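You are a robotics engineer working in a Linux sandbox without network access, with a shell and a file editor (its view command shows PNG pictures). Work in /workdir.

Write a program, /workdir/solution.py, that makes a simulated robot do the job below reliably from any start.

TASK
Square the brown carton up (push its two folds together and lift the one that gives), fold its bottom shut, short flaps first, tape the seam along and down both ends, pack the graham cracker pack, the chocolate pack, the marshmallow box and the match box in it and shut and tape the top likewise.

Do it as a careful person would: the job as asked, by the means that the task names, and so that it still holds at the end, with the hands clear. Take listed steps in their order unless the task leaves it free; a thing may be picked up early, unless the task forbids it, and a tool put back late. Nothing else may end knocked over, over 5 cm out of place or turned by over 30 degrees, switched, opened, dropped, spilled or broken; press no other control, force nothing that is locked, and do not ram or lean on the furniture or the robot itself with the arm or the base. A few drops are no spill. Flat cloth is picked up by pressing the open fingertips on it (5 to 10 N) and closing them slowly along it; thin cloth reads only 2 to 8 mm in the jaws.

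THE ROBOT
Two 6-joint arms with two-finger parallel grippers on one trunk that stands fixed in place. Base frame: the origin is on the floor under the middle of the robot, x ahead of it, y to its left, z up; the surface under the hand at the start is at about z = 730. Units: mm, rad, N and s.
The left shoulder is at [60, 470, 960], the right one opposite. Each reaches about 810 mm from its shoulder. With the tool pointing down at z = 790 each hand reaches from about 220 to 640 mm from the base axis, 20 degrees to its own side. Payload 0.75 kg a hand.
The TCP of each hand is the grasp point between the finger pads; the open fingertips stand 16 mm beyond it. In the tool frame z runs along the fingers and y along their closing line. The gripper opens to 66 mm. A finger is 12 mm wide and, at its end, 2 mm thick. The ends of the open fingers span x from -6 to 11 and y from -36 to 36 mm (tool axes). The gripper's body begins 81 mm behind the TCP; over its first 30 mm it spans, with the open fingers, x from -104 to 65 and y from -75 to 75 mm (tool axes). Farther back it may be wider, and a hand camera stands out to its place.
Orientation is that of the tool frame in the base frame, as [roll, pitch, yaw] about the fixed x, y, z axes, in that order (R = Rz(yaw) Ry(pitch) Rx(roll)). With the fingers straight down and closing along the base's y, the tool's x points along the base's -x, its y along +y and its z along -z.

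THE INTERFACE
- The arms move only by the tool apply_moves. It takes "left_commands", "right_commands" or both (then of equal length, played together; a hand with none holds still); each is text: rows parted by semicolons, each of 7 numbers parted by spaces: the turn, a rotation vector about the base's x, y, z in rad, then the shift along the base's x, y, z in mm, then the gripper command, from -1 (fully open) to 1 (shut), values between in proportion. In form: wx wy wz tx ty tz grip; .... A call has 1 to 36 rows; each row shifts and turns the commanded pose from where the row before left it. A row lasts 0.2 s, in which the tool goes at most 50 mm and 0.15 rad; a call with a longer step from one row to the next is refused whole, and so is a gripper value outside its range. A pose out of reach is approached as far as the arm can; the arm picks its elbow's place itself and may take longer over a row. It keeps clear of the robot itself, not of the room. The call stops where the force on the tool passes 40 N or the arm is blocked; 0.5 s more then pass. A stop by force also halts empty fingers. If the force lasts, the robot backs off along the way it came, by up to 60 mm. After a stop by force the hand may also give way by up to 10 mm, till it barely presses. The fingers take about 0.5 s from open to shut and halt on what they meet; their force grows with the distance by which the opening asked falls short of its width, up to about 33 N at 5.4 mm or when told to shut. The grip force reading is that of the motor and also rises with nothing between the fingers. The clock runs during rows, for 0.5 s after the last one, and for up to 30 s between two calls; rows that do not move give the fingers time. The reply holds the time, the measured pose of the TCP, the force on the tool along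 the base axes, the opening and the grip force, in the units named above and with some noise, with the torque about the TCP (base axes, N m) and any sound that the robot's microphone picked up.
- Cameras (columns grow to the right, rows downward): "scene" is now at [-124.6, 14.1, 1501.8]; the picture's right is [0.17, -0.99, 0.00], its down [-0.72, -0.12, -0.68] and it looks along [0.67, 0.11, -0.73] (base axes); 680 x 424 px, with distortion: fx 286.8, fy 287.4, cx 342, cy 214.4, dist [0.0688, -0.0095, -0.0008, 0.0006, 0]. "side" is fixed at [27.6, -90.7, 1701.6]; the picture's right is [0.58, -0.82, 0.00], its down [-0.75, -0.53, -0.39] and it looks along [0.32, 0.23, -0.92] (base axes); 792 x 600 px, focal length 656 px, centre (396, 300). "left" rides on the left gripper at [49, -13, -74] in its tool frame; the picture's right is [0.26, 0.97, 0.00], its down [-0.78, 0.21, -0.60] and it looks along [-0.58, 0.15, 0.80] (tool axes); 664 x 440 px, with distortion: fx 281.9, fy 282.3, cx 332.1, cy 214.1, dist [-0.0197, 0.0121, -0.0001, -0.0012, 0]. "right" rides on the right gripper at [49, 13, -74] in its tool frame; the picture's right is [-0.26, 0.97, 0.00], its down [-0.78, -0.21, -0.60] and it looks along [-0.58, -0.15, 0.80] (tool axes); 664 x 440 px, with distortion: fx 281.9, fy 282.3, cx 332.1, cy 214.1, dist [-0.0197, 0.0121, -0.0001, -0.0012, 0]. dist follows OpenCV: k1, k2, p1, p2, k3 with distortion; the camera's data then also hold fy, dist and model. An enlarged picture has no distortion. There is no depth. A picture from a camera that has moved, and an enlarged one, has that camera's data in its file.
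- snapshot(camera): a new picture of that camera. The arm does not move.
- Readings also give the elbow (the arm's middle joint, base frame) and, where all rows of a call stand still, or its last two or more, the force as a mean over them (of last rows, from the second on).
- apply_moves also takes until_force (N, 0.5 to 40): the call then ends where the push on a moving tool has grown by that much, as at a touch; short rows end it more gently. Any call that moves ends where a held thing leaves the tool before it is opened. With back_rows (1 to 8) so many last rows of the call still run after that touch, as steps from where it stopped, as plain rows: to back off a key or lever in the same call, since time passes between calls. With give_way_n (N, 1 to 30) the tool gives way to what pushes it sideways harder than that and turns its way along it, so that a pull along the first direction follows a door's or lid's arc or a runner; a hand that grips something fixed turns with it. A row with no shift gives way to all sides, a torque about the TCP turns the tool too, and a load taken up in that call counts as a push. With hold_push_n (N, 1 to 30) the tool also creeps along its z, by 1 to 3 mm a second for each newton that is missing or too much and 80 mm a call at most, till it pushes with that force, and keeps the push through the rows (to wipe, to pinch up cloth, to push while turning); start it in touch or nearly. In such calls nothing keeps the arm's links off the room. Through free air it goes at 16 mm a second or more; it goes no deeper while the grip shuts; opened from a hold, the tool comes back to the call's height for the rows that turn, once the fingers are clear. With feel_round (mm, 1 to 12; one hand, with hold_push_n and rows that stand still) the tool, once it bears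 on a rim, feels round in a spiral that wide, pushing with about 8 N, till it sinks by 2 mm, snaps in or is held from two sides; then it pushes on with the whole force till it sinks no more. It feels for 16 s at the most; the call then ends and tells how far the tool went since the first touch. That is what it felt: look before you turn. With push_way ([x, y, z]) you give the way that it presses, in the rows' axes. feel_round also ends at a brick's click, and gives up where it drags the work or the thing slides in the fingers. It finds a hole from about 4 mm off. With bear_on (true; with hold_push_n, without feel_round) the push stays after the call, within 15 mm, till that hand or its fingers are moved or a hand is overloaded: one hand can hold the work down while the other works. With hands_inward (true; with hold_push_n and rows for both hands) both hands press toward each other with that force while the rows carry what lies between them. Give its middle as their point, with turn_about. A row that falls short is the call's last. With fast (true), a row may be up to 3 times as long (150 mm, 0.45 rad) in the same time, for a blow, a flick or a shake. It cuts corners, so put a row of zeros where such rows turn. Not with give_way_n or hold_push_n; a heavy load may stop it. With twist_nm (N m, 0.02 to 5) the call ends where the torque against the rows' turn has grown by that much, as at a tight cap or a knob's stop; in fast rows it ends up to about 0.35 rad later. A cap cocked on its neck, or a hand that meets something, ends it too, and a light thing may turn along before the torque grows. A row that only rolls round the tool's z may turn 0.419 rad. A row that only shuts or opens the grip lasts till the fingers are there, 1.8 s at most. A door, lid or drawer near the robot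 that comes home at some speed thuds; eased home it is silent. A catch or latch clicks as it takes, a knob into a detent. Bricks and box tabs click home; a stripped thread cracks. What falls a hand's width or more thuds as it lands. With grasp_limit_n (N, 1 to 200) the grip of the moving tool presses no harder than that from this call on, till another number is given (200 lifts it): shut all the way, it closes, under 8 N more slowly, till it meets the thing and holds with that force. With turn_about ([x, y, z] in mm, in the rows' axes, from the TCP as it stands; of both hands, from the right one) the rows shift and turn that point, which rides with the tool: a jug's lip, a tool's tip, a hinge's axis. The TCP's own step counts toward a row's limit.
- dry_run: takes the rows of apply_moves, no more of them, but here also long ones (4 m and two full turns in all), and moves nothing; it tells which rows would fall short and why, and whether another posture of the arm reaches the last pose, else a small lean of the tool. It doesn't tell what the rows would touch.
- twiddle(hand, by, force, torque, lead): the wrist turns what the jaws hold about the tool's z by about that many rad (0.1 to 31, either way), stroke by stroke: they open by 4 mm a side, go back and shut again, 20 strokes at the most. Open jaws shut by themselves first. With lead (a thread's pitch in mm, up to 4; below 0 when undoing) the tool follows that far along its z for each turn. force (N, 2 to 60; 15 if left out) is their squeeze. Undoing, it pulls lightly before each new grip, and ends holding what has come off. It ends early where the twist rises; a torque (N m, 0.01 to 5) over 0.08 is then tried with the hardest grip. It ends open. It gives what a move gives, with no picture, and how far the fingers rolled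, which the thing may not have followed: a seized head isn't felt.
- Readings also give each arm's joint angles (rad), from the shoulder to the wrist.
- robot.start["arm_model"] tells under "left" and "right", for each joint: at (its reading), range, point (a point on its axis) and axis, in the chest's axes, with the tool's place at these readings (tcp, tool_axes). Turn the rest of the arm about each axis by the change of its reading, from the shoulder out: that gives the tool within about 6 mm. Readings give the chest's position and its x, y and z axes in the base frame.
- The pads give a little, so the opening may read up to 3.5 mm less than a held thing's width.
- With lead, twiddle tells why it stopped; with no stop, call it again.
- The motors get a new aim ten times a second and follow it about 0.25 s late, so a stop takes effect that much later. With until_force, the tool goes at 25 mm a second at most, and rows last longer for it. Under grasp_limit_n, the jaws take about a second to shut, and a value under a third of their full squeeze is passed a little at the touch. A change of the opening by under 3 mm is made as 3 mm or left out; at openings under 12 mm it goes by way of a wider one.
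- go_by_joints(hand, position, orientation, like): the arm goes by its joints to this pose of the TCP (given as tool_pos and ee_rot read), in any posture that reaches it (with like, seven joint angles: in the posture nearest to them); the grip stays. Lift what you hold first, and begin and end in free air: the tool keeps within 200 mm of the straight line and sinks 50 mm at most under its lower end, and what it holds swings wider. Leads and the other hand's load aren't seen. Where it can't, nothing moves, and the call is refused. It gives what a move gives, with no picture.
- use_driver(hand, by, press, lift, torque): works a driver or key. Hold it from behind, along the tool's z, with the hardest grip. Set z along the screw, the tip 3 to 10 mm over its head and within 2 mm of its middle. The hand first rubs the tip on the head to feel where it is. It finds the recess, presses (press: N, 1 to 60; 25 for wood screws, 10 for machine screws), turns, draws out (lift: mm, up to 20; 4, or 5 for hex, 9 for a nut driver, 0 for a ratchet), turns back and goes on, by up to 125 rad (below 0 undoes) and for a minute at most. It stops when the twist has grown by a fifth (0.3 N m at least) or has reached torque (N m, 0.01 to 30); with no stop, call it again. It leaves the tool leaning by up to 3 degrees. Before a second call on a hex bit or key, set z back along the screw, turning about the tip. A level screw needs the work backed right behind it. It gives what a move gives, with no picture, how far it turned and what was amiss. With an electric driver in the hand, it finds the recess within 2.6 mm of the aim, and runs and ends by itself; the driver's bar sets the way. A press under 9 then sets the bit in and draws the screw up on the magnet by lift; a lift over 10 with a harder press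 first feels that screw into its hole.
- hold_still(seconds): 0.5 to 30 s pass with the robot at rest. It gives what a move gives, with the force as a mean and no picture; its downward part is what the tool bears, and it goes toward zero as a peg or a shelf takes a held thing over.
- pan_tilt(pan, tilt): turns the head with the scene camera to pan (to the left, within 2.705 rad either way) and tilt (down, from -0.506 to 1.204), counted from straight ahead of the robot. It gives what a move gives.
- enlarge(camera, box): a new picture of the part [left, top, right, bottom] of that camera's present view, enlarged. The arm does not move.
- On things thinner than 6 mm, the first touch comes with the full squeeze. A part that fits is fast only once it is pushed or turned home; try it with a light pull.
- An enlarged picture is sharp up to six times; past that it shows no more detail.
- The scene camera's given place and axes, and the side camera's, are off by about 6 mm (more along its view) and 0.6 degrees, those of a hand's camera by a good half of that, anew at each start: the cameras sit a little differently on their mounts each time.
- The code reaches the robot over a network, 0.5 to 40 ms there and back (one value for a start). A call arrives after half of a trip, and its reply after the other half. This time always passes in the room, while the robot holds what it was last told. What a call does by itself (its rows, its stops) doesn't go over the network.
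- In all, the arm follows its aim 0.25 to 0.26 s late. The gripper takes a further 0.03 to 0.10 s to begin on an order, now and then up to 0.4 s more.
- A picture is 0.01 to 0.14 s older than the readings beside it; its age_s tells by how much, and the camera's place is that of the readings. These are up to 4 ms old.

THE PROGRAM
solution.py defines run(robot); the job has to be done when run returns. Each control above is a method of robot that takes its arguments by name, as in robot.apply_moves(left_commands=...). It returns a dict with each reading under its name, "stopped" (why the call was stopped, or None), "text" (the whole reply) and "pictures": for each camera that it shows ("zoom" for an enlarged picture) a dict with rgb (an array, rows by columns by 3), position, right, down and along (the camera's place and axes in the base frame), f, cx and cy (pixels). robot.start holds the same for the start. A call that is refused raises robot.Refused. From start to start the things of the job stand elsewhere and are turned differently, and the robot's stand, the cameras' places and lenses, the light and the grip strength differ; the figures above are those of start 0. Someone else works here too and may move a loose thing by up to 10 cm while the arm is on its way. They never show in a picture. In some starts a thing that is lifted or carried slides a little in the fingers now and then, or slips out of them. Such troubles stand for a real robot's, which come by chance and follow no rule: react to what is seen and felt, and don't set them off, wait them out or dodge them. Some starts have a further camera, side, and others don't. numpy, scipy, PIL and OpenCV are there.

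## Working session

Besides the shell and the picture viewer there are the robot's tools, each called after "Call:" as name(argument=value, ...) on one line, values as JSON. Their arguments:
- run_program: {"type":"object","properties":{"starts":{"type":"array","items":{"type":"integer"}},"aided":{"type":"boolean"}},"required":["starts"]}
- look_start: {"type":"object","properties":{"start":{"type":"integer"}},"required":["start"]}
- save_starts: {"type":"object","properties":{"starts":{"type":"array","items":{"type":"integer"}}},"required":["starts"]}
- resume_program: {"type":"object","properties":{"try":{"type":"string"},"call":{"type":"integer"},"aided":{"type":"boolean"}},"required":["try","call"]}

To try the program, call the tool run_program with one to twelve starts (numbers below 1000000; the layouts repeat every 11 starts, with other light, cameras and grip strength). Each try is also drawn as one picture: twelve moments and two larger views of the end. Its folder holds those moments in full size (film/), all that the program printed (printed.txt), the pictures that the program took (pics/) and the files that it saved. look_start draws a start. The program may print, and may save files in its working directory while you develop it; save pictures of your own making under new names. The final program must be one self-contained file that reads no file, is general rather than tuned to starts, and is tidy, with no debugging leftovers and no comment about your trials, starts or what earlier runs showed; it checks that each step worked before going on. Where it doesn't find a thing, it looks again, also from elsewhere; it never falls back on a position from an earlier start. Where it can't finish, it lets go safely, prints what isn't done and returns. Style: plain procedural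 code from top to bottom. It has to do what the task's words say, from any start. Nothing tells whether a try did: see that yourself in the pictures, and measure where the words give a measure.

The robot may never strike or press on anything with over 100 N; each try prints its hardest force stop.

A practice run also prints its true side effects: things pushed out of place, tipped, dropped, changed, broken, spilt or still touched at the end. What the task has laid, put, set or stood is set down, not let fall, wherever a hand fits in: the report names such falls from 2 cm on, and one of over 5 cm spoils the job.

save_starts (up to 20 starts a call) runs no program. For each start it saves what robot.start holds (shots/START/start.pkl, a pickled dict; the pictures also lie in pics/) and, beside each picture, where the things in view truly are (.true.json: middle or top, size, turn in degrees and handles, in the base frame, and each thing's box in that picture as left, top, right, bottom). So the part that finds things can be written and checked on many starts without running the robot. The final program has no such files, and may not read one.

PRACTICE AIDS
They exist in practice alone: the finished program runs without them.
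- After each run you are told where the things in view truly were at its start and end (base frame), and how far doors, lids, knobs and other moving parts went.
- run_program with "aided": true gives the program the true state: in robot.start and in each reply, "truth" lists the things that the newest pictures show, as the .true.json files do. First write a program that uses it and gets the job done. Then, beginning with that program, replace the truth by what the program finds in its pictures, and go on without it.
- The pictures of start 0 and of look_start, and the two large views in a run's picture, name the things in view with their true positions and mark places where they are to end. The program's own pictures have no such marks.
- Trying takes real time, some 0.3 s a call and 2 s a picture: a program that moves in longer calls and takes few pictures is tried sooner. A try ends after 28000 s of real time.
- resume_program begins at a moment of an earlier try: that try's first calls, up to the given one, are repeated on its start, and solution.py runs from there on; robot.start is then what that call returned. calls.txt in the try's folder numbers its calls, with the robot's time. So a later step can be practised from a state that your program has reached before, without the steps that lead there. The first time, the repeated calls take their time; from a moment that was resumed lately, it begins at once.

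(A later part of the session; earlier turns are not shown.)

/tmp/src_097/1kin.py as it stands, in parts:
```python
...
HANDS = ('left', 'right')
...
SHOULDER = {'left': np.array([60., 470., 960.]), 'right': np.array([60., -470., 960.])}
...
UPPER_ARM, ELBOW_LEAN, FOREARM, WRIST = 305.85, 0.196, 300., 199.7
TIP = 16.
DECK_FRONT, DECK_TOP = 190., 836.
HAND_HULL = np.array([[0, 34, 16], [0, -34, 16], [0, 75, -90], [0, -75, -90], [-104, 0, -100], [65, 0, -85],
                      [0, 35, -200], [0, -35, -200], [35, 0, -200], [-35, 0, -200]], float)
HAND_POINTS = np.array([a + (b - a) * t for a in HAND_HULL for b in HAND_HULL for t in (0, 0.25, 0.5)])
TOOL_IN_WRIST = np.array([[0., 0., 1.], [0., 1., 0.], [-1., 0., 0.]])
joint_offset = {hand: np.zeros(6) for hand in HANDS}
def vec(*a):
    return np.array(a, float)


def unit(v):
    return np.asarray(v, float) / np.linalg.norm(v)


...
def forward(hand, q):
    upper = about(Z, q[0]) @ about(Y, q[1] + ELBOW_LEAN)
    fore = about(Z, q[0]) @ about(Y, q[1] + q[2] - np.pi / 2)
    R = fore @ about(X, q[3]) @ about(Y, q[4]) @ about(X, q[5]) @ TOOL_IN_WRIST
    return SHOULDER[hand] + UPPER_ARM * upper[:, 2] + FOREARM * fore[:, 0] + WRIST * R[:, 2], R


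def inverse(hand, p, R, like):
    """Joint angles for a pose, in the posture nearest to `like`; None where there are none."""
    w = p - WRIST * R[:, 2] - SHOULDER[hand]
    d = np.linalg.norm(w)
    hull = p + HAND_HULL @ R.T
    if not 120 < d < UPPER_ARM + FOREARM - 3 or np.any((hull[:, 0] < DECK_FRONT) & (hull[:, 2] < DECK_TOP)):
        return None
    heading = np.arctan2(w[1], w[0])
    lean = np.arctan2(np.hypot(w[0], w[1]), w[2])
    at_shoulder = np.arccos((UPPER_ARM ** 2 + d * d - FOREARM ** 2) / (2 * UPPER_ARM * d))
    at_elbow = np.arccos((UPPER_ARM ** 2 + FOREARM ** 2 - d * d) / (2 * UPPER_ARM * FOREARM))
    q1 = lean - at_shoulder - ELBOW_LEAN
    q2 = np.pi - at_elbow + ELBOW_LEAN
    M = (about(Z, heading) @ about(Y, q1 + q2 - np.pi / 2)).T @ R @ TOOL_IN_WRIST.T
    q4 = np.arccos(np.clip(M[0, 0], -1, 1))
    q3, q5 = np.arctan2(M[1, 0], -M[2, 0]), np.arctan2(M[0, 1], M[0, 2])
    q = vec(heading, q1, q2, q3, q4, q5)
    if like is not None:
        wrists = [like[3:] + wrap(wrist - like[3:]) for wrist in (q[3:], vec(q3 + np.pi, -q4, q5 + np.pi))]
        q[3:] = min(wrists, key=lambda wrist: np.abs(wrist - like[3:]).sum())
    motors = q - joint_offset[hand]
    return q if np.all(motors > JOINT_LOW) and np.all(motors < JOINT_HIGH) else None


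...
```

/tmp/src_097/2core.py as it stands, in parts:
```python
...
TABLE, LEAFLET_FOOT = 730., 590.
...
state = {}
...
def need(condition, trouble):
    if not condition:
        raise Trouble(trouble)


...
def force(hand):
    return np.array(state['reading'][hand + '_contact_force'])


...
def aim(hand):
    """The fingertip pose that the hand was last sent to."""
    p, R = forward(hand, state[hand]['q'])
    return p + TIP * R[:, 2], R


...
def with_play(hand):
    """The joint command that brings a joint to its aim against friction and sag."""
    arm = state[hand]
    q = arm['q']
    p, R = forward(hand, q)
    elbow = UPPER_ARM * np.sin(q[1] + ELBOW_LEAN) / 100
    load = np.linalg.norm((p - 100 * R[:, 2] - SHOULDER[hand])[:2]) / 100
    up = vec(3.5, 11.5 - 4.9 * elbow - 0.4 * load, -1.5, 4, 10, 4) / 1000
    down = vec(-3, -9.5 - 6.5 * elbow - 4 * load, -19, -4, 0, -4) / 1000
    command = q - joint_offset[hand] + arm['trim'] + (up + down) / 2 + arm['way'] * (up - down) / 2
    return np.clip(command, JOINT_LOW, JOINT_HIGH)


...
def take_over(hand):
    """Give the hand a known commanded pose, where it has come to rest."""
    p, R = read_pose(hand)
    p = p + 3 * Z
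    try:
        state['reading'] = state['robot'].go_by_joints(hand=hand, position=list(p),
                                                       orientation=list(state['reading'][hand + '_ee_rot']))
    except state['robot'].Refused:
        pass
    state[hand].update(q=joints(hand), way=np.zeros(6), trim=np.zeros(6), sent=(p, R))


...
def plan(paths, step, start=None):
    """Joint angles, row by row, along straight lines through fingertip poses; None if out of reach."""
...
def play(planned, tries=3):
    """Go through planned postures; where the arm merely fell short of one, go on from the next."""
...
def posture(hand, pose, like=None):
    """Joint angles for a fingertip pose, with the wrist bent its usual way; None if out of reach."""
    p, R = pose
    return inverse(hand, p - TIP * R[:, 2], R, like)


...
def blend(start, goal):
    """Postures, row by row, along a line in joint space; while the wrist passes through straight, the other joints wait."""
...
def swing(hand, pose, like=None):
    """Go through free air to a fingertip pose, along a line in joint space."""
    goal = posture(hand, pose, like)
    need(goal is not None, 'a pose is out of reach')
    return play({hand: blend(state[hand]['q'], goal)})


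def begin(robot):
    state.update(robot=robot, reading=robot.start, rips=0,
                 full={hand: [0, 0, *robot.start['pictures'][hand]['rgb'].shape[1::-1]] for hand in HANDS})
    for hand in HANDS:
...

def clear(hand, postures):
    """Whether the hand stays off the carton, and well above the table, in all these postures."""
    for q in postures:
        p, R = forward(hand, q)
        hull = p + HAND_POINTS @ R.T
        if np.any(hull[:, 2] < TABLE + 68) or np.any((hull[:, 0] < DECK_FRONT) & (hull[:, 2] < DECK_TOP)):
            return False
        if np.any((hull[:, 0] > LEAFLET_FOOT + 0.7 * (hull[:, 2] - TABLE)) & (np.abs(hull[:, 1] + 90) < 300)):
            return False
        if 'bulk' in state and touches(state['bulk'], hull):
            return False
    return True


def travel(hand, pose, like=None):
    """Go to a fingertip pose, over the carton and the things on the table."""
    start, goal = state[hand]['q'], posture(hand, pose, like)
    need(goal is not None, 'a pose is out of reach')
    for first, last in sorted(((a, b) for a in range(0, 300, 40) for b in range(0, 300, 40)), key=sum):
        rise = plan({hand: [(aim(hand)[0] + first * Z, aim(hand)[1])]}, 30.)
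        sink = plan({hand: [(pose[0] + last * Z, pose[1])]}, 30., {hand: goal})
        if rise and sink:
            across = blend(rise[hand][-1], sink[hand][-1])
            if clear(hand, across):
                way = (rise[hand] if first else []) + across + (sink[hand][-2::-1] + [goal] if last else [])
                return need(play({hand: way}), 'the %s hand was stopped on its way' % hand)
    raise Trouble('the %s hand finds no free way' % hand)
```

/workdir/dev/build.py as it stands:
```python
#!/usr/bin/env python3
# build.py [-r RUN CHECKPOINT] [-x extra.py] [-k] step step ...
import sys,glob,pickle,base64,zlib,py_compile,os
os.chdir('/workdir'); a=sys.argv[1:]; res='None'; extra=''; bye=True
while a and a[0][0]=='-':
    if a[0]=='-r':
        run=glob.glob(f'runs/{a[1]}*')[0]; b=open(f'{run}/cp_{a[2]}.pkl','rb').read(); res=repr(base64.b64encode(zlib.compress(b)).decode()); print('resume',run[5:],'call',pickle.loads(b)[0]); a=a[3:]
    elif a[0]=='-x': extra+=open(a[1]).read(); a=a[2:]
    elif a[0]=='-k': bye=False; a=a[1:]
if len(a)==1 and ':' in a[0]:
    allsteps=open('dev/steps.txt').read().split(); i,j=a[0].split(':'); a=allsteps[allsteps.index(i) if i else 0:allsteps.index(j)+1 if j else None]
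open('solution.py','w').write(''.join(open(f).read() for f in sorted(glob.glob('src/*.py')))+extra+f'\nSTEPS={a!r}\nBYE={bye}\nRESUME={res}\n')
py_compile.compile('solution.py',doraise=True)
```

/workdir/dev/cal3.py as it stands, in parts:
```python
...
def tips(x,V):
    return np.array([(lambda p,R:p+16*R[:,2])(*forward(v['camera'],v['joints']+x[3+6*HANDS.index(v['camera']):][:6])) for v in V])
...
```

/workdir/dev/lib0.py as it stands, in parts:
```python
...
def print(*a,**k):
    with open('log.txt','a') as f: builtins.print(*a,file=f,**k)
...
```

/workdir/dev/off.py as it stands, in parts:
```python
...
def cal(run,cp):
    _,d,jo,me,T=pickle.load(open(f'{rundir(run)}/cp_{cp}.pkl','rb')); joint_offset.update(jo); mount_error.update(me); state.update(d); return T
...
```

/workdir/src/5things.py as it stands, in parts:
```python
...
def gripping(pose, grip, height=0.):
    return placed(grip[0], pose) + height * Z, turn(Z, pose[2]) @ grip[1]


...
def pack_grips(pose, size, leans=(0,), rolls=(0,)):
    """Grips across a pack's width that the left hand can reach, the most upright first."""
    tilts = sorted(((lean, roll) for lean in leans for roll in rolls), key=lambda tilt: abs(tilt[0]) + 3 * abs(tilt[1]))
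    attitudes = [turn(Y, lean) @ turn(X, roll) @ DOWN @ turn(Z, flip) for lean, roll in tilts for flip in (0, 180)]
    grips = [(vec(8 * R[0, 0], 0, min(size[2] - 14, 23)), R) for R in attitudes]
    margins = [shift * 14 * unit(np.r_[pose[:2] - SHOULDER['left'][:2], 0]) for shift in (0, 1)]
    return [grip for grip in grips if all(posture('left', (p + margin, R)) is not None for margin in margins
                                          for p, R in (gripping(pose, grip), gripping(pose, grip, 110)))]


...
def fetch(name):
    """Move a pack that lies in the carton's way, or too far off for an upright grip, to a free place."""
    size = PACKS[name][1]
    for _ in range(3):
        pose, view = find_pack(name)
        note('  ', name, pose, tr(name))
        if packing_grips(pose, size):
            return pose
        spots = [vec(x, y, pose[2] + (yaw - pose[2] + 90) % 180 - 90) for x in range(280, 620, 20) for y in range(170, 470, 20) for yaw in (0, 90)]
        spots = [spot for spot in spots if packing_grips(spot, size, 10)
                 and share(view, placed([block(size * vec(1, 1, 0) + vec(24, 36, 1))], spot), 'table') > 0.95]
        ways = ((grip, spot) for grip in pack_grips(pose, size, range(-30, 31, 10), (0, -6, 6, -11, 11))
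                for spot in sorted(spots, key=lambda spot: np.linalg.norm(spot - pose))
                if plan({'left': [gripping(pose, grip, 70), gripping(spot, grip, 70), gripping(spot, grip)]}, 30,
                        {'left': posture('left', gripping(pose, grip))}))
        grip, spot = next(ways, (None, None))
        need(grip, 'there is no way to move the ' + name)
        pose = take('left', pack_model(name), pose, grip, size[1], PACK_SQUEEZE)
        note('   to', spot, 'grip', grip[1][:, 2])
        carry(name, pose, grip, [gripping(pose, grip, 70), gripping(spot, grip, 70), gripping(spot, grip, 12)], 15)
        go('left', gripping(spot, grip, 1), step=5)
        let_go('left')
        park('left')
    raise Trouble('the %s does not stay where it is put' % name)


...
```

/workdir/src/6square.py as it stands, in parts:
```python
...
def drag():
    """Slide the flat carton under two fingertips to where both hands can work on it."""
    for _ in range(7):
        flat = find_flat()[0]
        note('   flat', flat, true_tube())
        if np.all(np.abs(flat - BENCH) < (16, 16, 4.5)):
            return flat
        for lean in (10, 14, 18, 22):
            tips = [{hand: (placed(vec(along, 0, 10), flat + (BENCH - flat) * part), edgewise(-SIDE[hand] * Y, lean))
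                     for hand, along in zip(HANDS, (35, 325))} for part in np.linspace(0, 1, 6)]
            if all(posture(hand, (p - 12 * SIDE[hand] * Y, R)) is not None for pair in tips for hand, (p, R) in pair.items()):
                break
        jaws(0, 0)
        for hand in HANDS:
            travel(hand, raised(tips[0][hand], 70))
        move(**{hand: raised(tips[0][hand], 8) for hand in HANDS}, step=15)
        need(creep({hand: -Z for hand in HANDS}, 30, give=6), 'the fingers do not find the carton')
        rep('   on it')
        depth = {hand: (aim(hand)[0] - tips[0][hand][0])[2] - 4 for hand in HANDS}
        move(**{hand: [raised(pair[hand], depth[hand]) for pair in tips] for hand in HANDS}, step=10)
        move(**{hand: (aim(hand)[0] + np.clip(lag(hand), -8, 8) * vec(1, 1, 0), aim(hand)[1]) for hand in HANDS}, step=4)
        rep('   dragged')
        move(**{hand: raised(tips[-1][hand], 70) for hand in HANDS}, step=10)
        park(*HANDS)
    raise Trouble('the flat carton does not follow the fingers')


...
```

```bash
cd /workdir; grep -n "STOP\|TROUBLE\|FAILED\|graham\|took left" runs/097_start16/log.txt | cut -c1-330 | head -30; grep -h "STOP" runs/097*/log.txt | cut -c1-200 | sort | uniq -c | sort -rn | head -30
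```

```text
16:   graham cracker pack [230.3 279.8 100.1] ([233.0, 279.0, 750.0], -79.0, 0)
52:   STOP ["right hand out of reach, approached as far as the arm can: row 25 (row 25: the arm can't take that pose from this posture; short by 19.0 mm and 0.105 rad)"] [[-0.39, 0.02, 2.05, -1.44, 0.06, -1.34]]
120:   graham cracker pack [230.2 279.8 100.1] ([233.0, 279.0, 750.0], -79.0, 0)
124:   STOP ["left hand out of reach, approached as far as the arm can: row 2 (row 2: the arm would meet the robot's body; short by 5.0 mm and 0.0 rad)"] [[-0.82, 0.06, 2.46, -0.0, 0.62, 0.58]]
125:   STOP ["left hand out of reach, approached as far as the arm can: row 1 (row 1: the arm would meet the robot's body; short by 9.0 mm and 0.017 rad)"] [[-0.82, 0.06, 2.46, -0.01, 0.62, 0.58]]
126:   STOP ["left hand out of reach, approached as far as the arm can: row 1 (row 1: the arm would meet the robot's body; short by 9.0 mm and 0.0 rad)"] [[-0.82, 0.06, 2.46, -0.0, 0.62, 0.58]]
127:   STOP ["left hand out of reach, approached as far as the arm can: row 1 (row 1: the arm would meet the robot's body; short by 7.0 mm and 0.0 rad)"] [[-0.82, 0.06, 2.46, -0.0, 0.63, 0.58]]
128:   STOP ["left hand out of reach, approached as far as the arm can: row 1 (row 1: the arm would meet the robot's body; short by 12.0 mm and 0.0 rad)"] [[-0.82, 0.06, 2.46, -0.0, 0.64, 0.58]]
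129:   STOP ["left hand out of reach, approached as far as the arm can: row 1 (row 1: the arm would meet the robot's body; short by 17.0 mm and 0.017 rad)"] [[-0.82, 0.06, 2.46, -0.0, 0.65, 0.58]]
130:   TROUBLE Trouble('the fingers came down on something') need:115 < take:809 < stow:1610
133:   graham cracker pack [230.1 279.7 100.1] ([233.0, 279.0, 750.0], -79.0, 0)
137:   STOP ["left hand out of reach, approached as far as the arm can: row 2 (row 2: the arm would meet the robot's body; short by 10.0 mm and 0.0 rad)"] [[-0.83, 0.05, 2.46, -0.0, 0.63, 0.57]]
138:   STOP ["left hand out of reach, approached as far as the arm can: row 1 (row 1: the arm would meet the robot's body; short by 8.0 mm and 0.0 rad)"] [[-0.83, 0.06, 2.46, -0.0, 0.62, 0.57]]
139:   STOP ["left hand out of reach, approached as far as the arm can: row 1 (row 1: the arm would meet the robot's body; short by 11.0 mm and 0.017 rad)"] [[-0.83, 0.06, 2.46, -0.0, 0.63, 0.57]]
141:   TROUBLE Trouble('a pose is out of reach') need:115 < move:278 < go:283 < take:809 < stow:1610
147:FAILED Trouble('the left hand finds no free way') travel:404 < park:635 < withdraw:646 < insist:657 < pack:1655 < <module>:1
      1    STOP stopped in row 8 (left hand): the held thing left the tool; the commanded pose is now the measured one [[-0.68, 0.84, 1.05, 0.1, 1.09, 1.04]]
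      1    STOP stopped in row 6 (left hand): the held thing left the tool; the commanded pose is now the measured one [[-0.63, 0.06, 2.19, 0.01, 0.89, -2.06]]
      1    STOP stopped in row 2 (right hand): the force on the tool passed its limit at 42 N (the readings are from after the stop); the commanded pose is now the measured one [[-0.87, 0.64, 1.71, -0.19, 0.6
      1    STOP ["right hand out of reach, approached as far as the arm can: row 25 (row 25: the arm can't take that pose from this posture; short by 7.0 mm and 0.035 rad)"] [[-0.42, 0.0, 2.1, -1.53, 0.0, -1.
      1    STOP ["right hand out of reach, approached as far as the arm can: row 25 (row 25: the arm can't take that pose from this posture; short by 19.0 mm and 0.105 rad)"] [[-0.39, 0.02, 2.05, -1.44, 0.06,
      1    STOP ["right hand out of reach, approached as far as the arm can: row 19 (row 19: the arm can't take that pose from this posture; short by 16.0 mm and 0.07 rad)"] [[0.04, -0.01, 1.88, -1.21, 0.03, 
      1    STOP ["right hand out of reach, approached as far as the arm can: row 17 (row 17: the arm can't take that pose from this posture; short by 19.0 mm and 0.087 rad)"] [[-0.43, 0.08, 2.08, -0.99, -0.04
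      1    STOP ["right hand out of reach, approached as far as the arm can: row 17 (row 17: the arm can't take that pose from this posture; short by 18.0 mm and 0.087 rad)"] [[-0.42, 0.08, 2.08, -0.97, -0.04
      1    STOP ["right hand out of reach, approached as far as the arm can: row 17 (row 17: the arm can't take that pose from this posture; short by 18.0 mm and 0.087 rad)"] [[-0.42, 0.05, 2.1, -1.13, -0.03,
      1    STOP ["right hand out of reach, approached as far as the arm can: row 17 (row 17: the arm can't take that pose from this posture; short by 10.0 mm and 0.052 rad)"] [[-0.43, 0.06, 2.09, -1.17, -0.01
      1    STOP ["left hand out of reach, approached as far as the arm can: row 2 (row 2: the arm would meet the robot's body; short by 5.0 mm and 0.0 rad)"] [[-0.82, 0.06, 2.46, -0.0, 0.62, 0.58]]
      1    STOP ["left hand out of reach, approached as far as the arm can: row 2 (row 2: the arm would meet the robot's body; short by 10.0 mm and 0.0 rad)"] [[-0.83, 0.05, 2.46, -0.0, 0.63, 0.57]]
      1    STOP ["left hand out of reach, approached as far as the arm can: row 1 (row 1: the arm would meet the robot's body; short by 9.0 mm and 0.017 rad)"] [[-0.82, 0.06, 2.46, -0.01, 0.62, 0.58]]
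      1    STOP ["left hand out of reach, approached as far as the arm can: row 1 (row 1: the arm would meet the robot's body; short by 9.0 mm and 0.0 rad)"] [[-0.82, 0.06, 2.46, -0.0, 0.62, 0.58]]
      1    STOP ["left hand out of reach, approached as far as the arm can: row 1 (row 1: the arm would meet the robot's body; short by 8.0 mm and 0.0 rad)"] [[-0.83, 0.06, 2.46, -0.0, 0.62, 0.57]]
      1    STOP ["left hand out of reach, approached as far as the arm can: row 1 (row 1: the arm would meet the robot's body; short by 7.0 mm and 0.0 rad)"] [[-0.82, 0.06, 2.46, -0.0, 0.63, 0.58]]
      1    STOP ["left hand out of reach, approached as far as the arm can: row 1 (row 1: the arm would meet the robot's body; short by 17.0 mm and 0.017 rad)"] [[-0.82, 0.06, 2.46, -0.0, 0.65, 0.58]]
      1    STOP ["left hand out of reach, approached as far as the arm can: row 1 (row 1: the arm would meet the robot's body; short by 12.0 mm and 0.0 rad)"] [[-0.82, 0.06, 2.46, -0.0, 0.64, 0.58]]
      1    STOP ["left hand out of reach, approached as far as the arm can: row 1 (row 1: the arm would meet the robot's body; short by 11.0 mm and 0.017 rad)"] [[-0.83, 0.06, 2.46, -0.0, 0.63, 0.57]]
```

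```bash
cd /workdir; cat > /tmp/g.py <<'E'
exec(open('/workdir/dev/off.py').read())
cal('097_start16','turn_over'); print(np.degrees(joint_offset['left']))
for q in ([-0.82, 0.06, 2.46, -0.0, 0.62, 0.58],[-0.83, 0.05, 2.46, -0.0, 0.63, 0.57]):
  for off in (0,1):
    p,R=forward('left',vec(*q)-off*joint_offset['left']); print(p+16*R[:,2],R[:,2]*100,R[:,0]*100,(p+HAND_HULL@R.T)[2:6].tolist())
E
python3 /tmp/g.py | cut -c1-400; grep -n "" runs/097_start16/calls.txt | sed -n 522,536p | cut -c1-250; grep -h "meet the robot" runs/*/log.txt | cut -c1-220 | wc -l
```

```text
[-1.   0.2 -0.2  1.8  0.2  1.6]
[232.3 285.4 796.3] [   0.1   -0.1 -100. ] [-17.   98.5  -0.1] [[306.04612723332826, 298.26552465398663, 902.3625106546958], [158.22873886108863, 272.77037699220875, 902.2315888665104], [249.80307522361457, 183.0429041867821, 912.4355853244862], [221.09504850996026, 349.56631054771753, 897.2104634478357]]
[232.4 285.8 796.7] [  -0.9   -1.6 -100. ] [-23.8  97.1  -1.4] [[306.2026885558589, 305.42285845909487, 901.7043510068556], [160.5283458109737, 269.71334017686127, 903.6578529639903], [258.235736544729, 186.7369205703452, 914.1067565086045], [217.8333545656024, 350.60812632805187, 896.7898441415538]]
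[230.  284.1 798.8] [   0.1   -0.1 -100. ] [-17.   98.5  -0.1] [[303.83331467740476, 296.94640110843346, 904.8803101474338], [156.01592446192848, 271.45125391731113, 904.7513931639969], [247.5903790598733, 181.72389022465688, 914.9552880015132], [218.88217633472806, 348.24713240369493, 899.728702354251]]
[230.1 284.5 799.2] [  -1.    -1.7 -100. ] [-23.8  97.1  -1.4] [[303.9839655810787, 304.0547843462031, 904.1863570833319], [158.30366688426665, 268.37252727110797, 906.1931210541175], [255.9992240629602, 185.37880893844797, 916.6152525474208], [215.62134595850083, 349.25607777509015, 899.2985635329379]]
522:522 887.7 s apply_moves
523:523 888.4 s apply_moves
524:524 889.1 s apply_moves
525:525 889.1 s enlarge
526:526 890.1 s apply_moves
527:527 890.8 s go_by_joints
528:528 891.5 s go_by_joints
529:529 892.3 s apply_moves
530:530 893.1 s go_by_joints
531:531 893.8 s go_by_joints
532:532 894.5 s apply_moves
533:533 895.2 s go_by_joints
534:534 895.9 s go_by_joints
535:535 896.6 s apply_moves
536:536 897.4 s go_by_joints
16
```

```bash
cd /workdir; python3 - <<'E'
import sys; sys.path.insert(0,'dev'); from sub import sub
sub('src/1kin.py',
("for t in (0, 0.25, 0.5)])","for t in np.arange(0, 0.55, 0.1)])"),
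("""def inverse(hand, p, R, like):""","""def on_deck(points):
    return np.any((points[:, 0] < DECK_FRONT) & (points[:, 2] < DECK_TOP))


def inverse(hand, p, R, like):"""),
("""    hull = p + HAND_HULL @ R.T
    if not 120 < d < UPPER_ARM + FOREARM - 3 or np.any((hull[:, 0] < DECK_FRONT) & (hull[:, 2] < DECK_TOP)):""",
"""    if not 120 < d < UPPER_ARM + FOREARM - 3 or on_deck(p + HAND_HULL @ R.T):"""))
sub('src/2core.py',
("""        state['reading'] = state['robot'].go_by_joints(hand=hand, position=list(p),
                                                       orientation=list(state['reading'][hand + '_ee_rot']))
""","""        state['reading'] = state['robot'].go_by_joints(hand=hand, position=list(p), orientation=list(state['reading'][hand + '_ee_rot']),
                                                       like=list(state['reading'][hand + '_joint angles']))
"""),
("""    p = p + 3 * Z
""","""    p = p + 3 * Z + 5 * X * on_deck(p + HAND_POINTS @ R.T + 6 * X)
"""),
("""        p, R = forward(hand, q)
        hull = p + HAND_POINTS @ R.T
        if np.any(hull[:, 2] < TABLE + 68) or np.any((hull[:, 0] < DECK_FRONT) & (hull[:, 2] < DECK_TOP)):
""","""        hull = hand_points(hand, q)
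        if np.any(hull[:, 2] < TABLE + 68) or on_deck(hull):
"""),
("""def clear(hand, postures):""","""def hand_points(hand, q):
    p, R = forward(hand, q)
    return p + HAND_POINTS @ R.T


def clear(hand, postures):"""),
("""def travel(hand, pose, like=None):""","""def climb(hand, q, height):
    \"\"\"Postures that raise the hand from one by a height: straight up if it can, else from the shoulder.\"\"\"
    p, R = forward(hand, q)
    planned = plan({hand: [(p + TIP * R[:, 2] + height * Z, R)]}, 30., {hand: q})
    return [q] + (planned[hand] if planned else blend(q, q - vec(0, height / 450, 0, 0, 0, 0)))


def travel(hand, pose, like=None):"""),
("""    start, goal = state[hand]['q'], posture(hand, pose, like)
    need(goal is not None, 'a pose is out of reach')
    for first, last in sorted(((a, b) for a in range(0, 300, 40) for b in range(0, 300, 40)), key=sum):
        rise = plan({hand: [(aim(hand)[0] + first * Z, aim(hand)[1])]}, 30.)
        sink = plan({hand: [(pose[0] + last * Z, pose[1])]}, 30., {hand: goal})
        if rise and sink:
            across = blend(rise[hand][-1], sink[hand][-1])
            if clear(hand, across):
                way = (rise[hand] if first else []) + across + (sink[hand][-2::-1] + [goal] if last else [])
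                return need(play({hand: way}), 'the %s hand was stopped on its way' % hand)
""","""    goal = posture(hand, pose, like)
    need(goal is not None, 'a pose is out of reach')
    rises, sinks = ([climb(hand, q, height) if height else [q] for height in range(0, 300, 40)] for q in (state[hand]['q'], goal))
    for rise, sink in sorted(((a, b) for a in rises for b in sinks), key=lambda ends: len(ends[0]) + len(ends[1])):
        across = blend(rise[-1], sink[-1])
        if clear(hand, across):
            return need(play({hand: rise[1:] + across + sink[-2::-1]}), 'the %s hand was stopped on its way' % hand)
"""))
sub('src/5things.py',
("""    grips = [(vec(8 * R[0, 0], 0, min(size[2] - 14, 23)), R) for R in attitudes]
    margins = [shift * 14 * unit(np.r_[pose[:2] - SHOULDER['left'][:2], 0]) for shift in (0, 1)]
    return [grip for grip in grips if all(posture('left', (p + margin, R)) is not None for margin in margins
                                          for p, R in (gripping(pose, grip), gripping(pose, grip, 110)))]
""","""    grips = [(vec(8 * R[0, 0], 0, min(size[2] - 14, 23 - 15 * abs(R[2, 1]))), R) for R in attitudes]
    farther = pose + 14 * unit(np.r_[pose[:2] - SHOULDER['left'][:2], 0])

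    def reachable(grip):
        postures = [posture('left', gripping(at, grip, height)) for at in (pose, farther) for height in (0, 110)]
        return all(q is not None for q in postures) and not on_deck(hand_points('left', postures[0] - joint_offset['left']) - 3 * X)

    return list(filter(reachable, grips))
"""),
("(0, -6, 6, -11, 11))","(0, -6, 6, -11, 11, -16, 16, -20, 20))"),
("""or too far off for an upright grip,""","""or too far off or too near for an upright grip,"""))
sub('src/6square.py',
("depth = {hand: (aim(hand)[0] - tips[0][hand][0])[2] - 4 for hand in HANDS}","depth = {hand: (aim(hand)[0] - tips[0][hand][0])[2] - 4 * (abs(force(hand)[2]) < 16) for hand in HANDS}"))
E
grep -h "on it\|dragged" runs/097*/log.txt | cut -c1-200 | head -40; grep -h "   to " runs/097*/log.txt
```

```text
   on it l tip[477.  -13.8 742.9] err[ 1.3 -4.2  6.9] F[ 3. -1.  7.] gap0.0 r tip[ 340.7 -261.1  739.9] err[3.6 3.2 7.9] F[-13. -11.  27.] gap0.0
   dragged l tip[383.3  19.4 744. ] err[ 3.9 -6.  12. ] F[ 6. -7.  1.] gap0.0 r tip[ 388.8 -268.2  740.2] err[ 9.2  6.6 12.2] F[5. 5. 7.] gap0.0
   on it l tip[412.2  14.3 742.8] err[ 0.9 -4.8  8.8] F[-1.  3.  8.] gap0.0 r tip[ 383.4 -269.5  739.1] err[ 1.  -0.   7.1] F[-12.  -9.  24.] gap0.0
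   dragged l tip[381.2  17.6 742.9] err[ 4.2 -5.3 12.9] F[ 7. -8.  1.] gap0.0 r tip[ 388.8 -267.5  739.9] err[11.8  5.8 11.9] F[8. 3. 7.] gap0.0
   on it l tip[345.9  58.6 738.2] err[ 0.1 -3.5  6.2] F[-3.  3.  9.] gap0.0 r tip[ 462.7 -202.1  741.2] err[0.3 1.2 7.2] F[-8. -7. 16.] gap0.0
   dragged l tip[385.1  15.9 740.3] err[ 5.9 -4.6 12.3] F[ 9. -7.  2.] gap0.0 r tip[ 387.2 -269.5  741.2] err[10.2  6.7 11.2] F[8. 6. 5.] gap0.0
   on it l tip[402.9  75.5 738.2] err[-0.2 -0.4  6.2] F[-7. 12. 13.] gap0.0 r tip[ 414.7 -213.5  742. ] err[0.7 0.4 8. ] F[-10. -11.  25.] gap0.0
   dragged l tip[383.6  14.5 738.2] err[ 6.6 -2.1 10.2] F[ 6. -7.  1.] gap0.0 r tip[ 387.7 -271.   742.3] err[10.7  7.  12.3] F[7. 5. 7.] gap0.0
   on it l tip[403.  107.9 738.5] err[-0.6 -1.8  6.5] F[-11.  11.  14.] gap0.0 r tip[ 453.  -173.8  743.2] err[0.2 2.3 7.2] F[-8. -7. 18.] gap0.0
   dragged l tip[385.8  15.9 739.5] err[ 8.8  0.3 11.5] F[ 7. -4.  4.] gap0.0 r tip[ 387.9 -271.3  743.3] err[10.9  6.3 11.3] F[7. 4. 6.] gap0.0
   on it l tip[385.7 117.5 738.6] err[-1.3 -1.1  6.6] F[-6.  8. 15.] gap0.0 r tip[ 395.5 -168.4  741.4] err[-0.4  2.8  7.4] F[-11. -11.  27.] gap0.0
   dragged l tip[382.7  15.2 739.7] err[ 5.7 -0.9 11.7] F[ 4. -4.  1.] gap0.0 r tip[ 387.4 -270.3  741.7] err[ 9.8  7.7 11.7] F[6. 5. 6.] gap0.0
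   on it l tip[447.9  91.  739. ] err[-0.2 -1.2  7. ] F[-6.  7. 12.] gap0.0 r tip[ 402.8 -192.2  740.2] err[1.  1.8 8.2] F[-10.  -9.  20.] gap0.0
   dragged l tip[382.8  16.1 737.9] err[ 5.8 -1.2  9.9] F[ 7. -6.  2.] gap0.0 r tip[ 388.9 -269.8  741.3] err[11.9  7.3 13.3] F[7. 5. 6.] gap0.0
   on it l tip[339.9  95.4 740.1] err[-0.5 -0.4  6.1] F[-5. 10. 14.] gap0.0 r tip[ 326.8 -191.9  742.3] err[0.4 2.  8.3] F[-11. -12.  28.] gap0.0
   dragged l tip[341.5  95.2 739.9] err[0.1 0.1 0.4] F[-1.  2.  0.] gap0.0 r tip[ 327.9 -191.9  742.9] err[-0.1 -0.2 -0. ] F[-0. -1. -1.] gap0.0
   on it l tip[343.   92.4 739.6] err[ 0.7 -2.8  7.6] F[-4.  8. 14.] gap0.0 r tip[ 327.2 -192.6  742.4] err[-0.2  1.9  6.4] F[-8. -9. 27.] gap0.0
   dragged l tip[384.9  14.5 740.2] err[ 7.3 -3.6 12.2] F[ 6. -6.  3.] gap0.0 r tip[ 388.5 -270.1  742.5] err[ 8.8  7.3 10.5] F[6. 6. 4.] gap0.0
   on it l tip[462.5  89.4 739.5] err[ 2.8 -4.2  7.5] F[-8.  7.  9.] gap0.0 r tip[ 461.5 -195.1  740.9] err[1.  1.2 6.9] F[-12.  -8.  18.] gap0.0
   dragged l tip[384.6  15.6 738.5] err[ 7.6 -4.6 10.5] F[ 7. -7.  2.] gap0.0 r tip[ 390.8 -269.5  742.4] err[13.8  5.5 12.4] F[7. 6. 7.] gap0.0
   to [340. 230.  90.] grip [ 0.  0. -1.]
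   to [560. 190. 180.] grip [-0.2  0.  -1. ]
   to [600. 410.   0.] grip [ 0.  -0.2 -1. ]
   to [480. 350.  90.] grip [-0.3 -0.1 -0.9]
   to [420. 350.  90.] grip [ 0.  0. -1.]
   to [440. 230.   0.] grip [ 0.  -0.1 -1. ]
   to [600. 330.  90.] grip [ 0.  -0.1 -1. ]
   to [460. 230.  90.] grip [ 0.  -0.2 -1. ]
   to [460. 230.  90.] grip [-0.2 -0.1 -1. ]
   to [600. 370.   0.] grip [ 0.5 -0.1 -0.9]
```

```bash
cd /workdir; python3 - <<'E'
import sys; sys.path.insert(0,'dev'); from sub import sub
sub('src/6square.py',
("        depth = {hand: (aim(hand)[0] - tips[0][hand][0])[2] - 4 * (abs(force(hand)[2]) < 16) for hand in HANDS}",
"""        deeper = {hand: np.clip((35 - np.linalg.norm(force(hand))) / 2.5, 0, 4) for hand in HANDS}
        depth = {hand: (aim(hand)[0] - tips[0][hand][0])[2] - deeper[hand] for hand in HANDS}"""))
E
cat dev/stubs.py; python3 dev/build.py : && time python3 -W ignore dev/mock.py all 2>&1 | cut -c1-250
```

```text
def fit_outlines(rims,shapes,guess,spread,gates=None):
    shapes(np.asarray(guess,float)); return np.asarray(guess,float),np.asarray(spread,float)*.02,200*len(rims)
def calibrate(views,flat): return np.r_[flat,np.zeros(30)],np.zeros(33),200*len(views)
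def rim(*a,**k): return np.zeros((100,2)),np.zeros((100,2))
W={n:np.r_[t['centre'][:2],t['yaw']] for n,t in T.items() if 'yaw' in t and 'centre' in t}
W['flat']=np.r_[placed(-115*X,W['brown carton'])[:2],W['brown carton'][2]]; seen={}
def find_flat():
    seen['flat']=seen.get('flat',0)+1
    return (BENCH+eval(__import__('os').environ.get('OFF','0')) if seen.get('dragged') else W['flat']),scene_view(vec(400,-60,TABLE),900)
def locate(model,view,guess): return np.asarray(guess,float)
def find_gun(): return seen.get('gun',W['red tape gun'])
def find_pack(name): seen['pack']=name; return W[name],scene_view(vec(400,-60,TABLE),900)
def share(view,parts,*c):
    p=np.asarray(parts)[0]; r=cv2.minAreaRect(p[:,:2].astype(np.float32))
    return float(all(cv2.rotatedRectangleIntersection(r,(tuple(W[n][:2]),tuple(PACKS[n][1][:2]),W[n][2]))[0]==0 for n in PACKS))
def creep(ways,most,give=4.,step=2.):
    if give==6: seen['dragged']=1
    move(**{h:(aim(h)[0]+w*min(most/2,14),aim(h)[1]) for h,w in ways.items()}); return True
_need=need
def need(c,t):
    if not c and not any(k in t for k in ('missed','did not get to','do not give','does not take','slipped')): _need(c,t)
_let=let_go; _take=take
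def take(hand,model,pose,grip,*a,**k): seen['grip']=grip; return _take(hand,model,pose,grip,*a,**k)
def let_go(hand,*a,**k):
    p,R=aim(hand); K=R@seen['grip'][1].T; pose=np.r_[(p-K@seen['grip'][0])[:2],np.degrees(np.arctan2(K[1,0],K[0,0]))]
    if hand=='right': seen['gun']=pose
    else: W[seen['pack']]=pose
    _let(hand,*a,**k)
_play=play
def play(planned,**k):
    import inspect
    fn=next(f.function for f in inspect.stack(0)[1:] if f.function not in('move','go','shift','travel','swing','creep','park','let_go','<lambda>'))
    for h,qs_ in planned.items():
        for q in qs_:
            p,R=forward(h,q); d=np.linalg.norm(p-WRIST*R[:,2]-SHOULDER[h]); m=min((q-JOINT_LOW).min(),(JOINT_HIGH-q).min()); hull=p+HAND_HULL@R.T
            deck=np.maximum(hull[:,0]-DECK_FRONT,hull[:,2]-DECK_TOP).min()
            o=REACH.setdefault((fn,h[0]),[0,9,999]); o[:]=max(o[0],d),min(o[1],m),min(o[2],deck)
    if 'q' in __import__('sys').argv: note('      ',fn,*[(h[0],round(np.linalg.norm(forward(h,v[-1])[0]-WRIST*forward(h,v[-1])[1][:,2]-SHOULDER[h])),np.round(v[-1],2).tolist()) for h,v in planned.items()])
    return _play(planned,**k)
REACH={}
def true_gun(): return None
if 'gun home' in state: seen['gun']=GUN_DOCK
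def bare(*a): return False
def sight_gun():
    go('right', rolling(END + 5, 40, 80), step=12)
_share=share
def share(view,parts,*c): return 0. if len(parts)==5 else _share(view,parts,*c)
_lag=lag
def lag(hand):
    import inspect
    if inspect.stack(0)[1].function=='excess': return -SIDE[hand]*Y*max(0,88-np.linalg.norm(aim('left')[0]-aim('right')[0])/2)
    return _lag(hand)

def see_carton(shapes,height):
    state['view']=scene_view(placed(height*Z,state['box']),680)
    fn=[f.function for f in __import__('inspect').stack(0)]
    k=next((k for k in ('stand_up','tip_over','set_upright') if k in fn),None); seen[k]=seen.get(k,-1)+1
    return (0 if len(shapes)==1 else seen[k] if k!='set_upright' else 1-seen[k]),np.asarray(state['box'],float)
def moved(): pass

def table_top(view,height=0): return (PLAN[...,0]>float(__import__('os').environ.get('EDGE',230))).astype(np.uint8)
def fit_carton(*a): return None
_gap=gap
def gap(hand): return 22. if __import__('inspect').stack(0)[1].function=='lay_gun' else _gap(hand)
0 ok 444 moves 1071.2 s
   tight: take/l r584 j0.15 d36; carry/l r594 j0.14 d42; fold_short/r r588 j0.27 d204; set_upright/r r589 j0.24 d15; stow/l r594 j0.15 d85;
1 ok 428 moves 1043.2 s
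   tight: take/l r584 j0.11 d96; carry/l r594 j0.13 d85; fold_short/r r588 j0.27 d204; set_upright/r r589 j0.24 d15; stow/l r594 j0.15 d85;
2 ok 455 moves 1084.1 s
   tight: take/l r589 j0.13 d55; carry/l r594 j0.09 d55; drag/l r580 j0.07 d120; fold_short/r r588 j0.27 d204; set_upright/r r589 j0.24 d15; stow/l r594 j0.10 d85;
3 ok 440 moves 1046.8 s
   tight: take/l r584 j0.11 d58; carry/l r594 j0.13 d58; fold_short/r r588 j0.27 d204; set_upright/r r589 j0.24 d15; stow/l r594 j0.15 d85;
4 ok 442 moves 1056.4 s
   tight: take/l r583 j0.15 d46; carry/l r594 j0.14 d46; fold_short/r r588 j0.27 d204; set_upright/r r589 j0.24 d15; stow/l r594 j0.15 d85;
5 ok 430 moves 1034.4 s
   tight: take/l r471 j0.47 d9; carry/l r573 j0.20 d9; fold_short/r r588 j0.27 d204; set_upright/r r589 j0.24 d15;
6 ok 430 moves 1038.2 s
   tight: carry/l r594 j0.14 d28; fold_short/r r588 j0.27 d204; set_upright/r r589 j0.24 d15; stow/l r594 j0.15 d85;
7 ok 428 moves 1044.6 s
   tight: take/l r586 j0.13 d25; carry/l r594 j0.09 d42; fold_short/r r588 j0.27 d204; set_upright/r r589 j0.24 d15; stow/l r594 j0.10 d85;
8 ok 415 moves 1026.9 s
   tight: fold_short/r r588 j0.27 d204; set_upright/r r589 j0.24 d15; carry/l r594 j0.14 d42; stow/l r594 j0.15 d85;
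9 ok 429 moves 1033.5 s
   tight: take/l r584 j0.11 d31; carry/l r594 j0.13 d42; fold_short/r r588 j0.27 d204; set_upright/r r589 j0.24 d15; stow/l r594 j0.15 d85;
10 ok 428 moves 1034.2 s
   tight: take/l r572 j0.12 d55; carry/l r594 j0.14 d55; fold_short/r r588 j0.27 d204; set_upright/r r589 j0.24 d15; stow/l r594 j0.15 d85;
real	1m12.738s
user	1m6.761s
sys	0m2.501s
```

```bash
cd /workdir; python3 dev/build.py :
```

```text
(no output)
```

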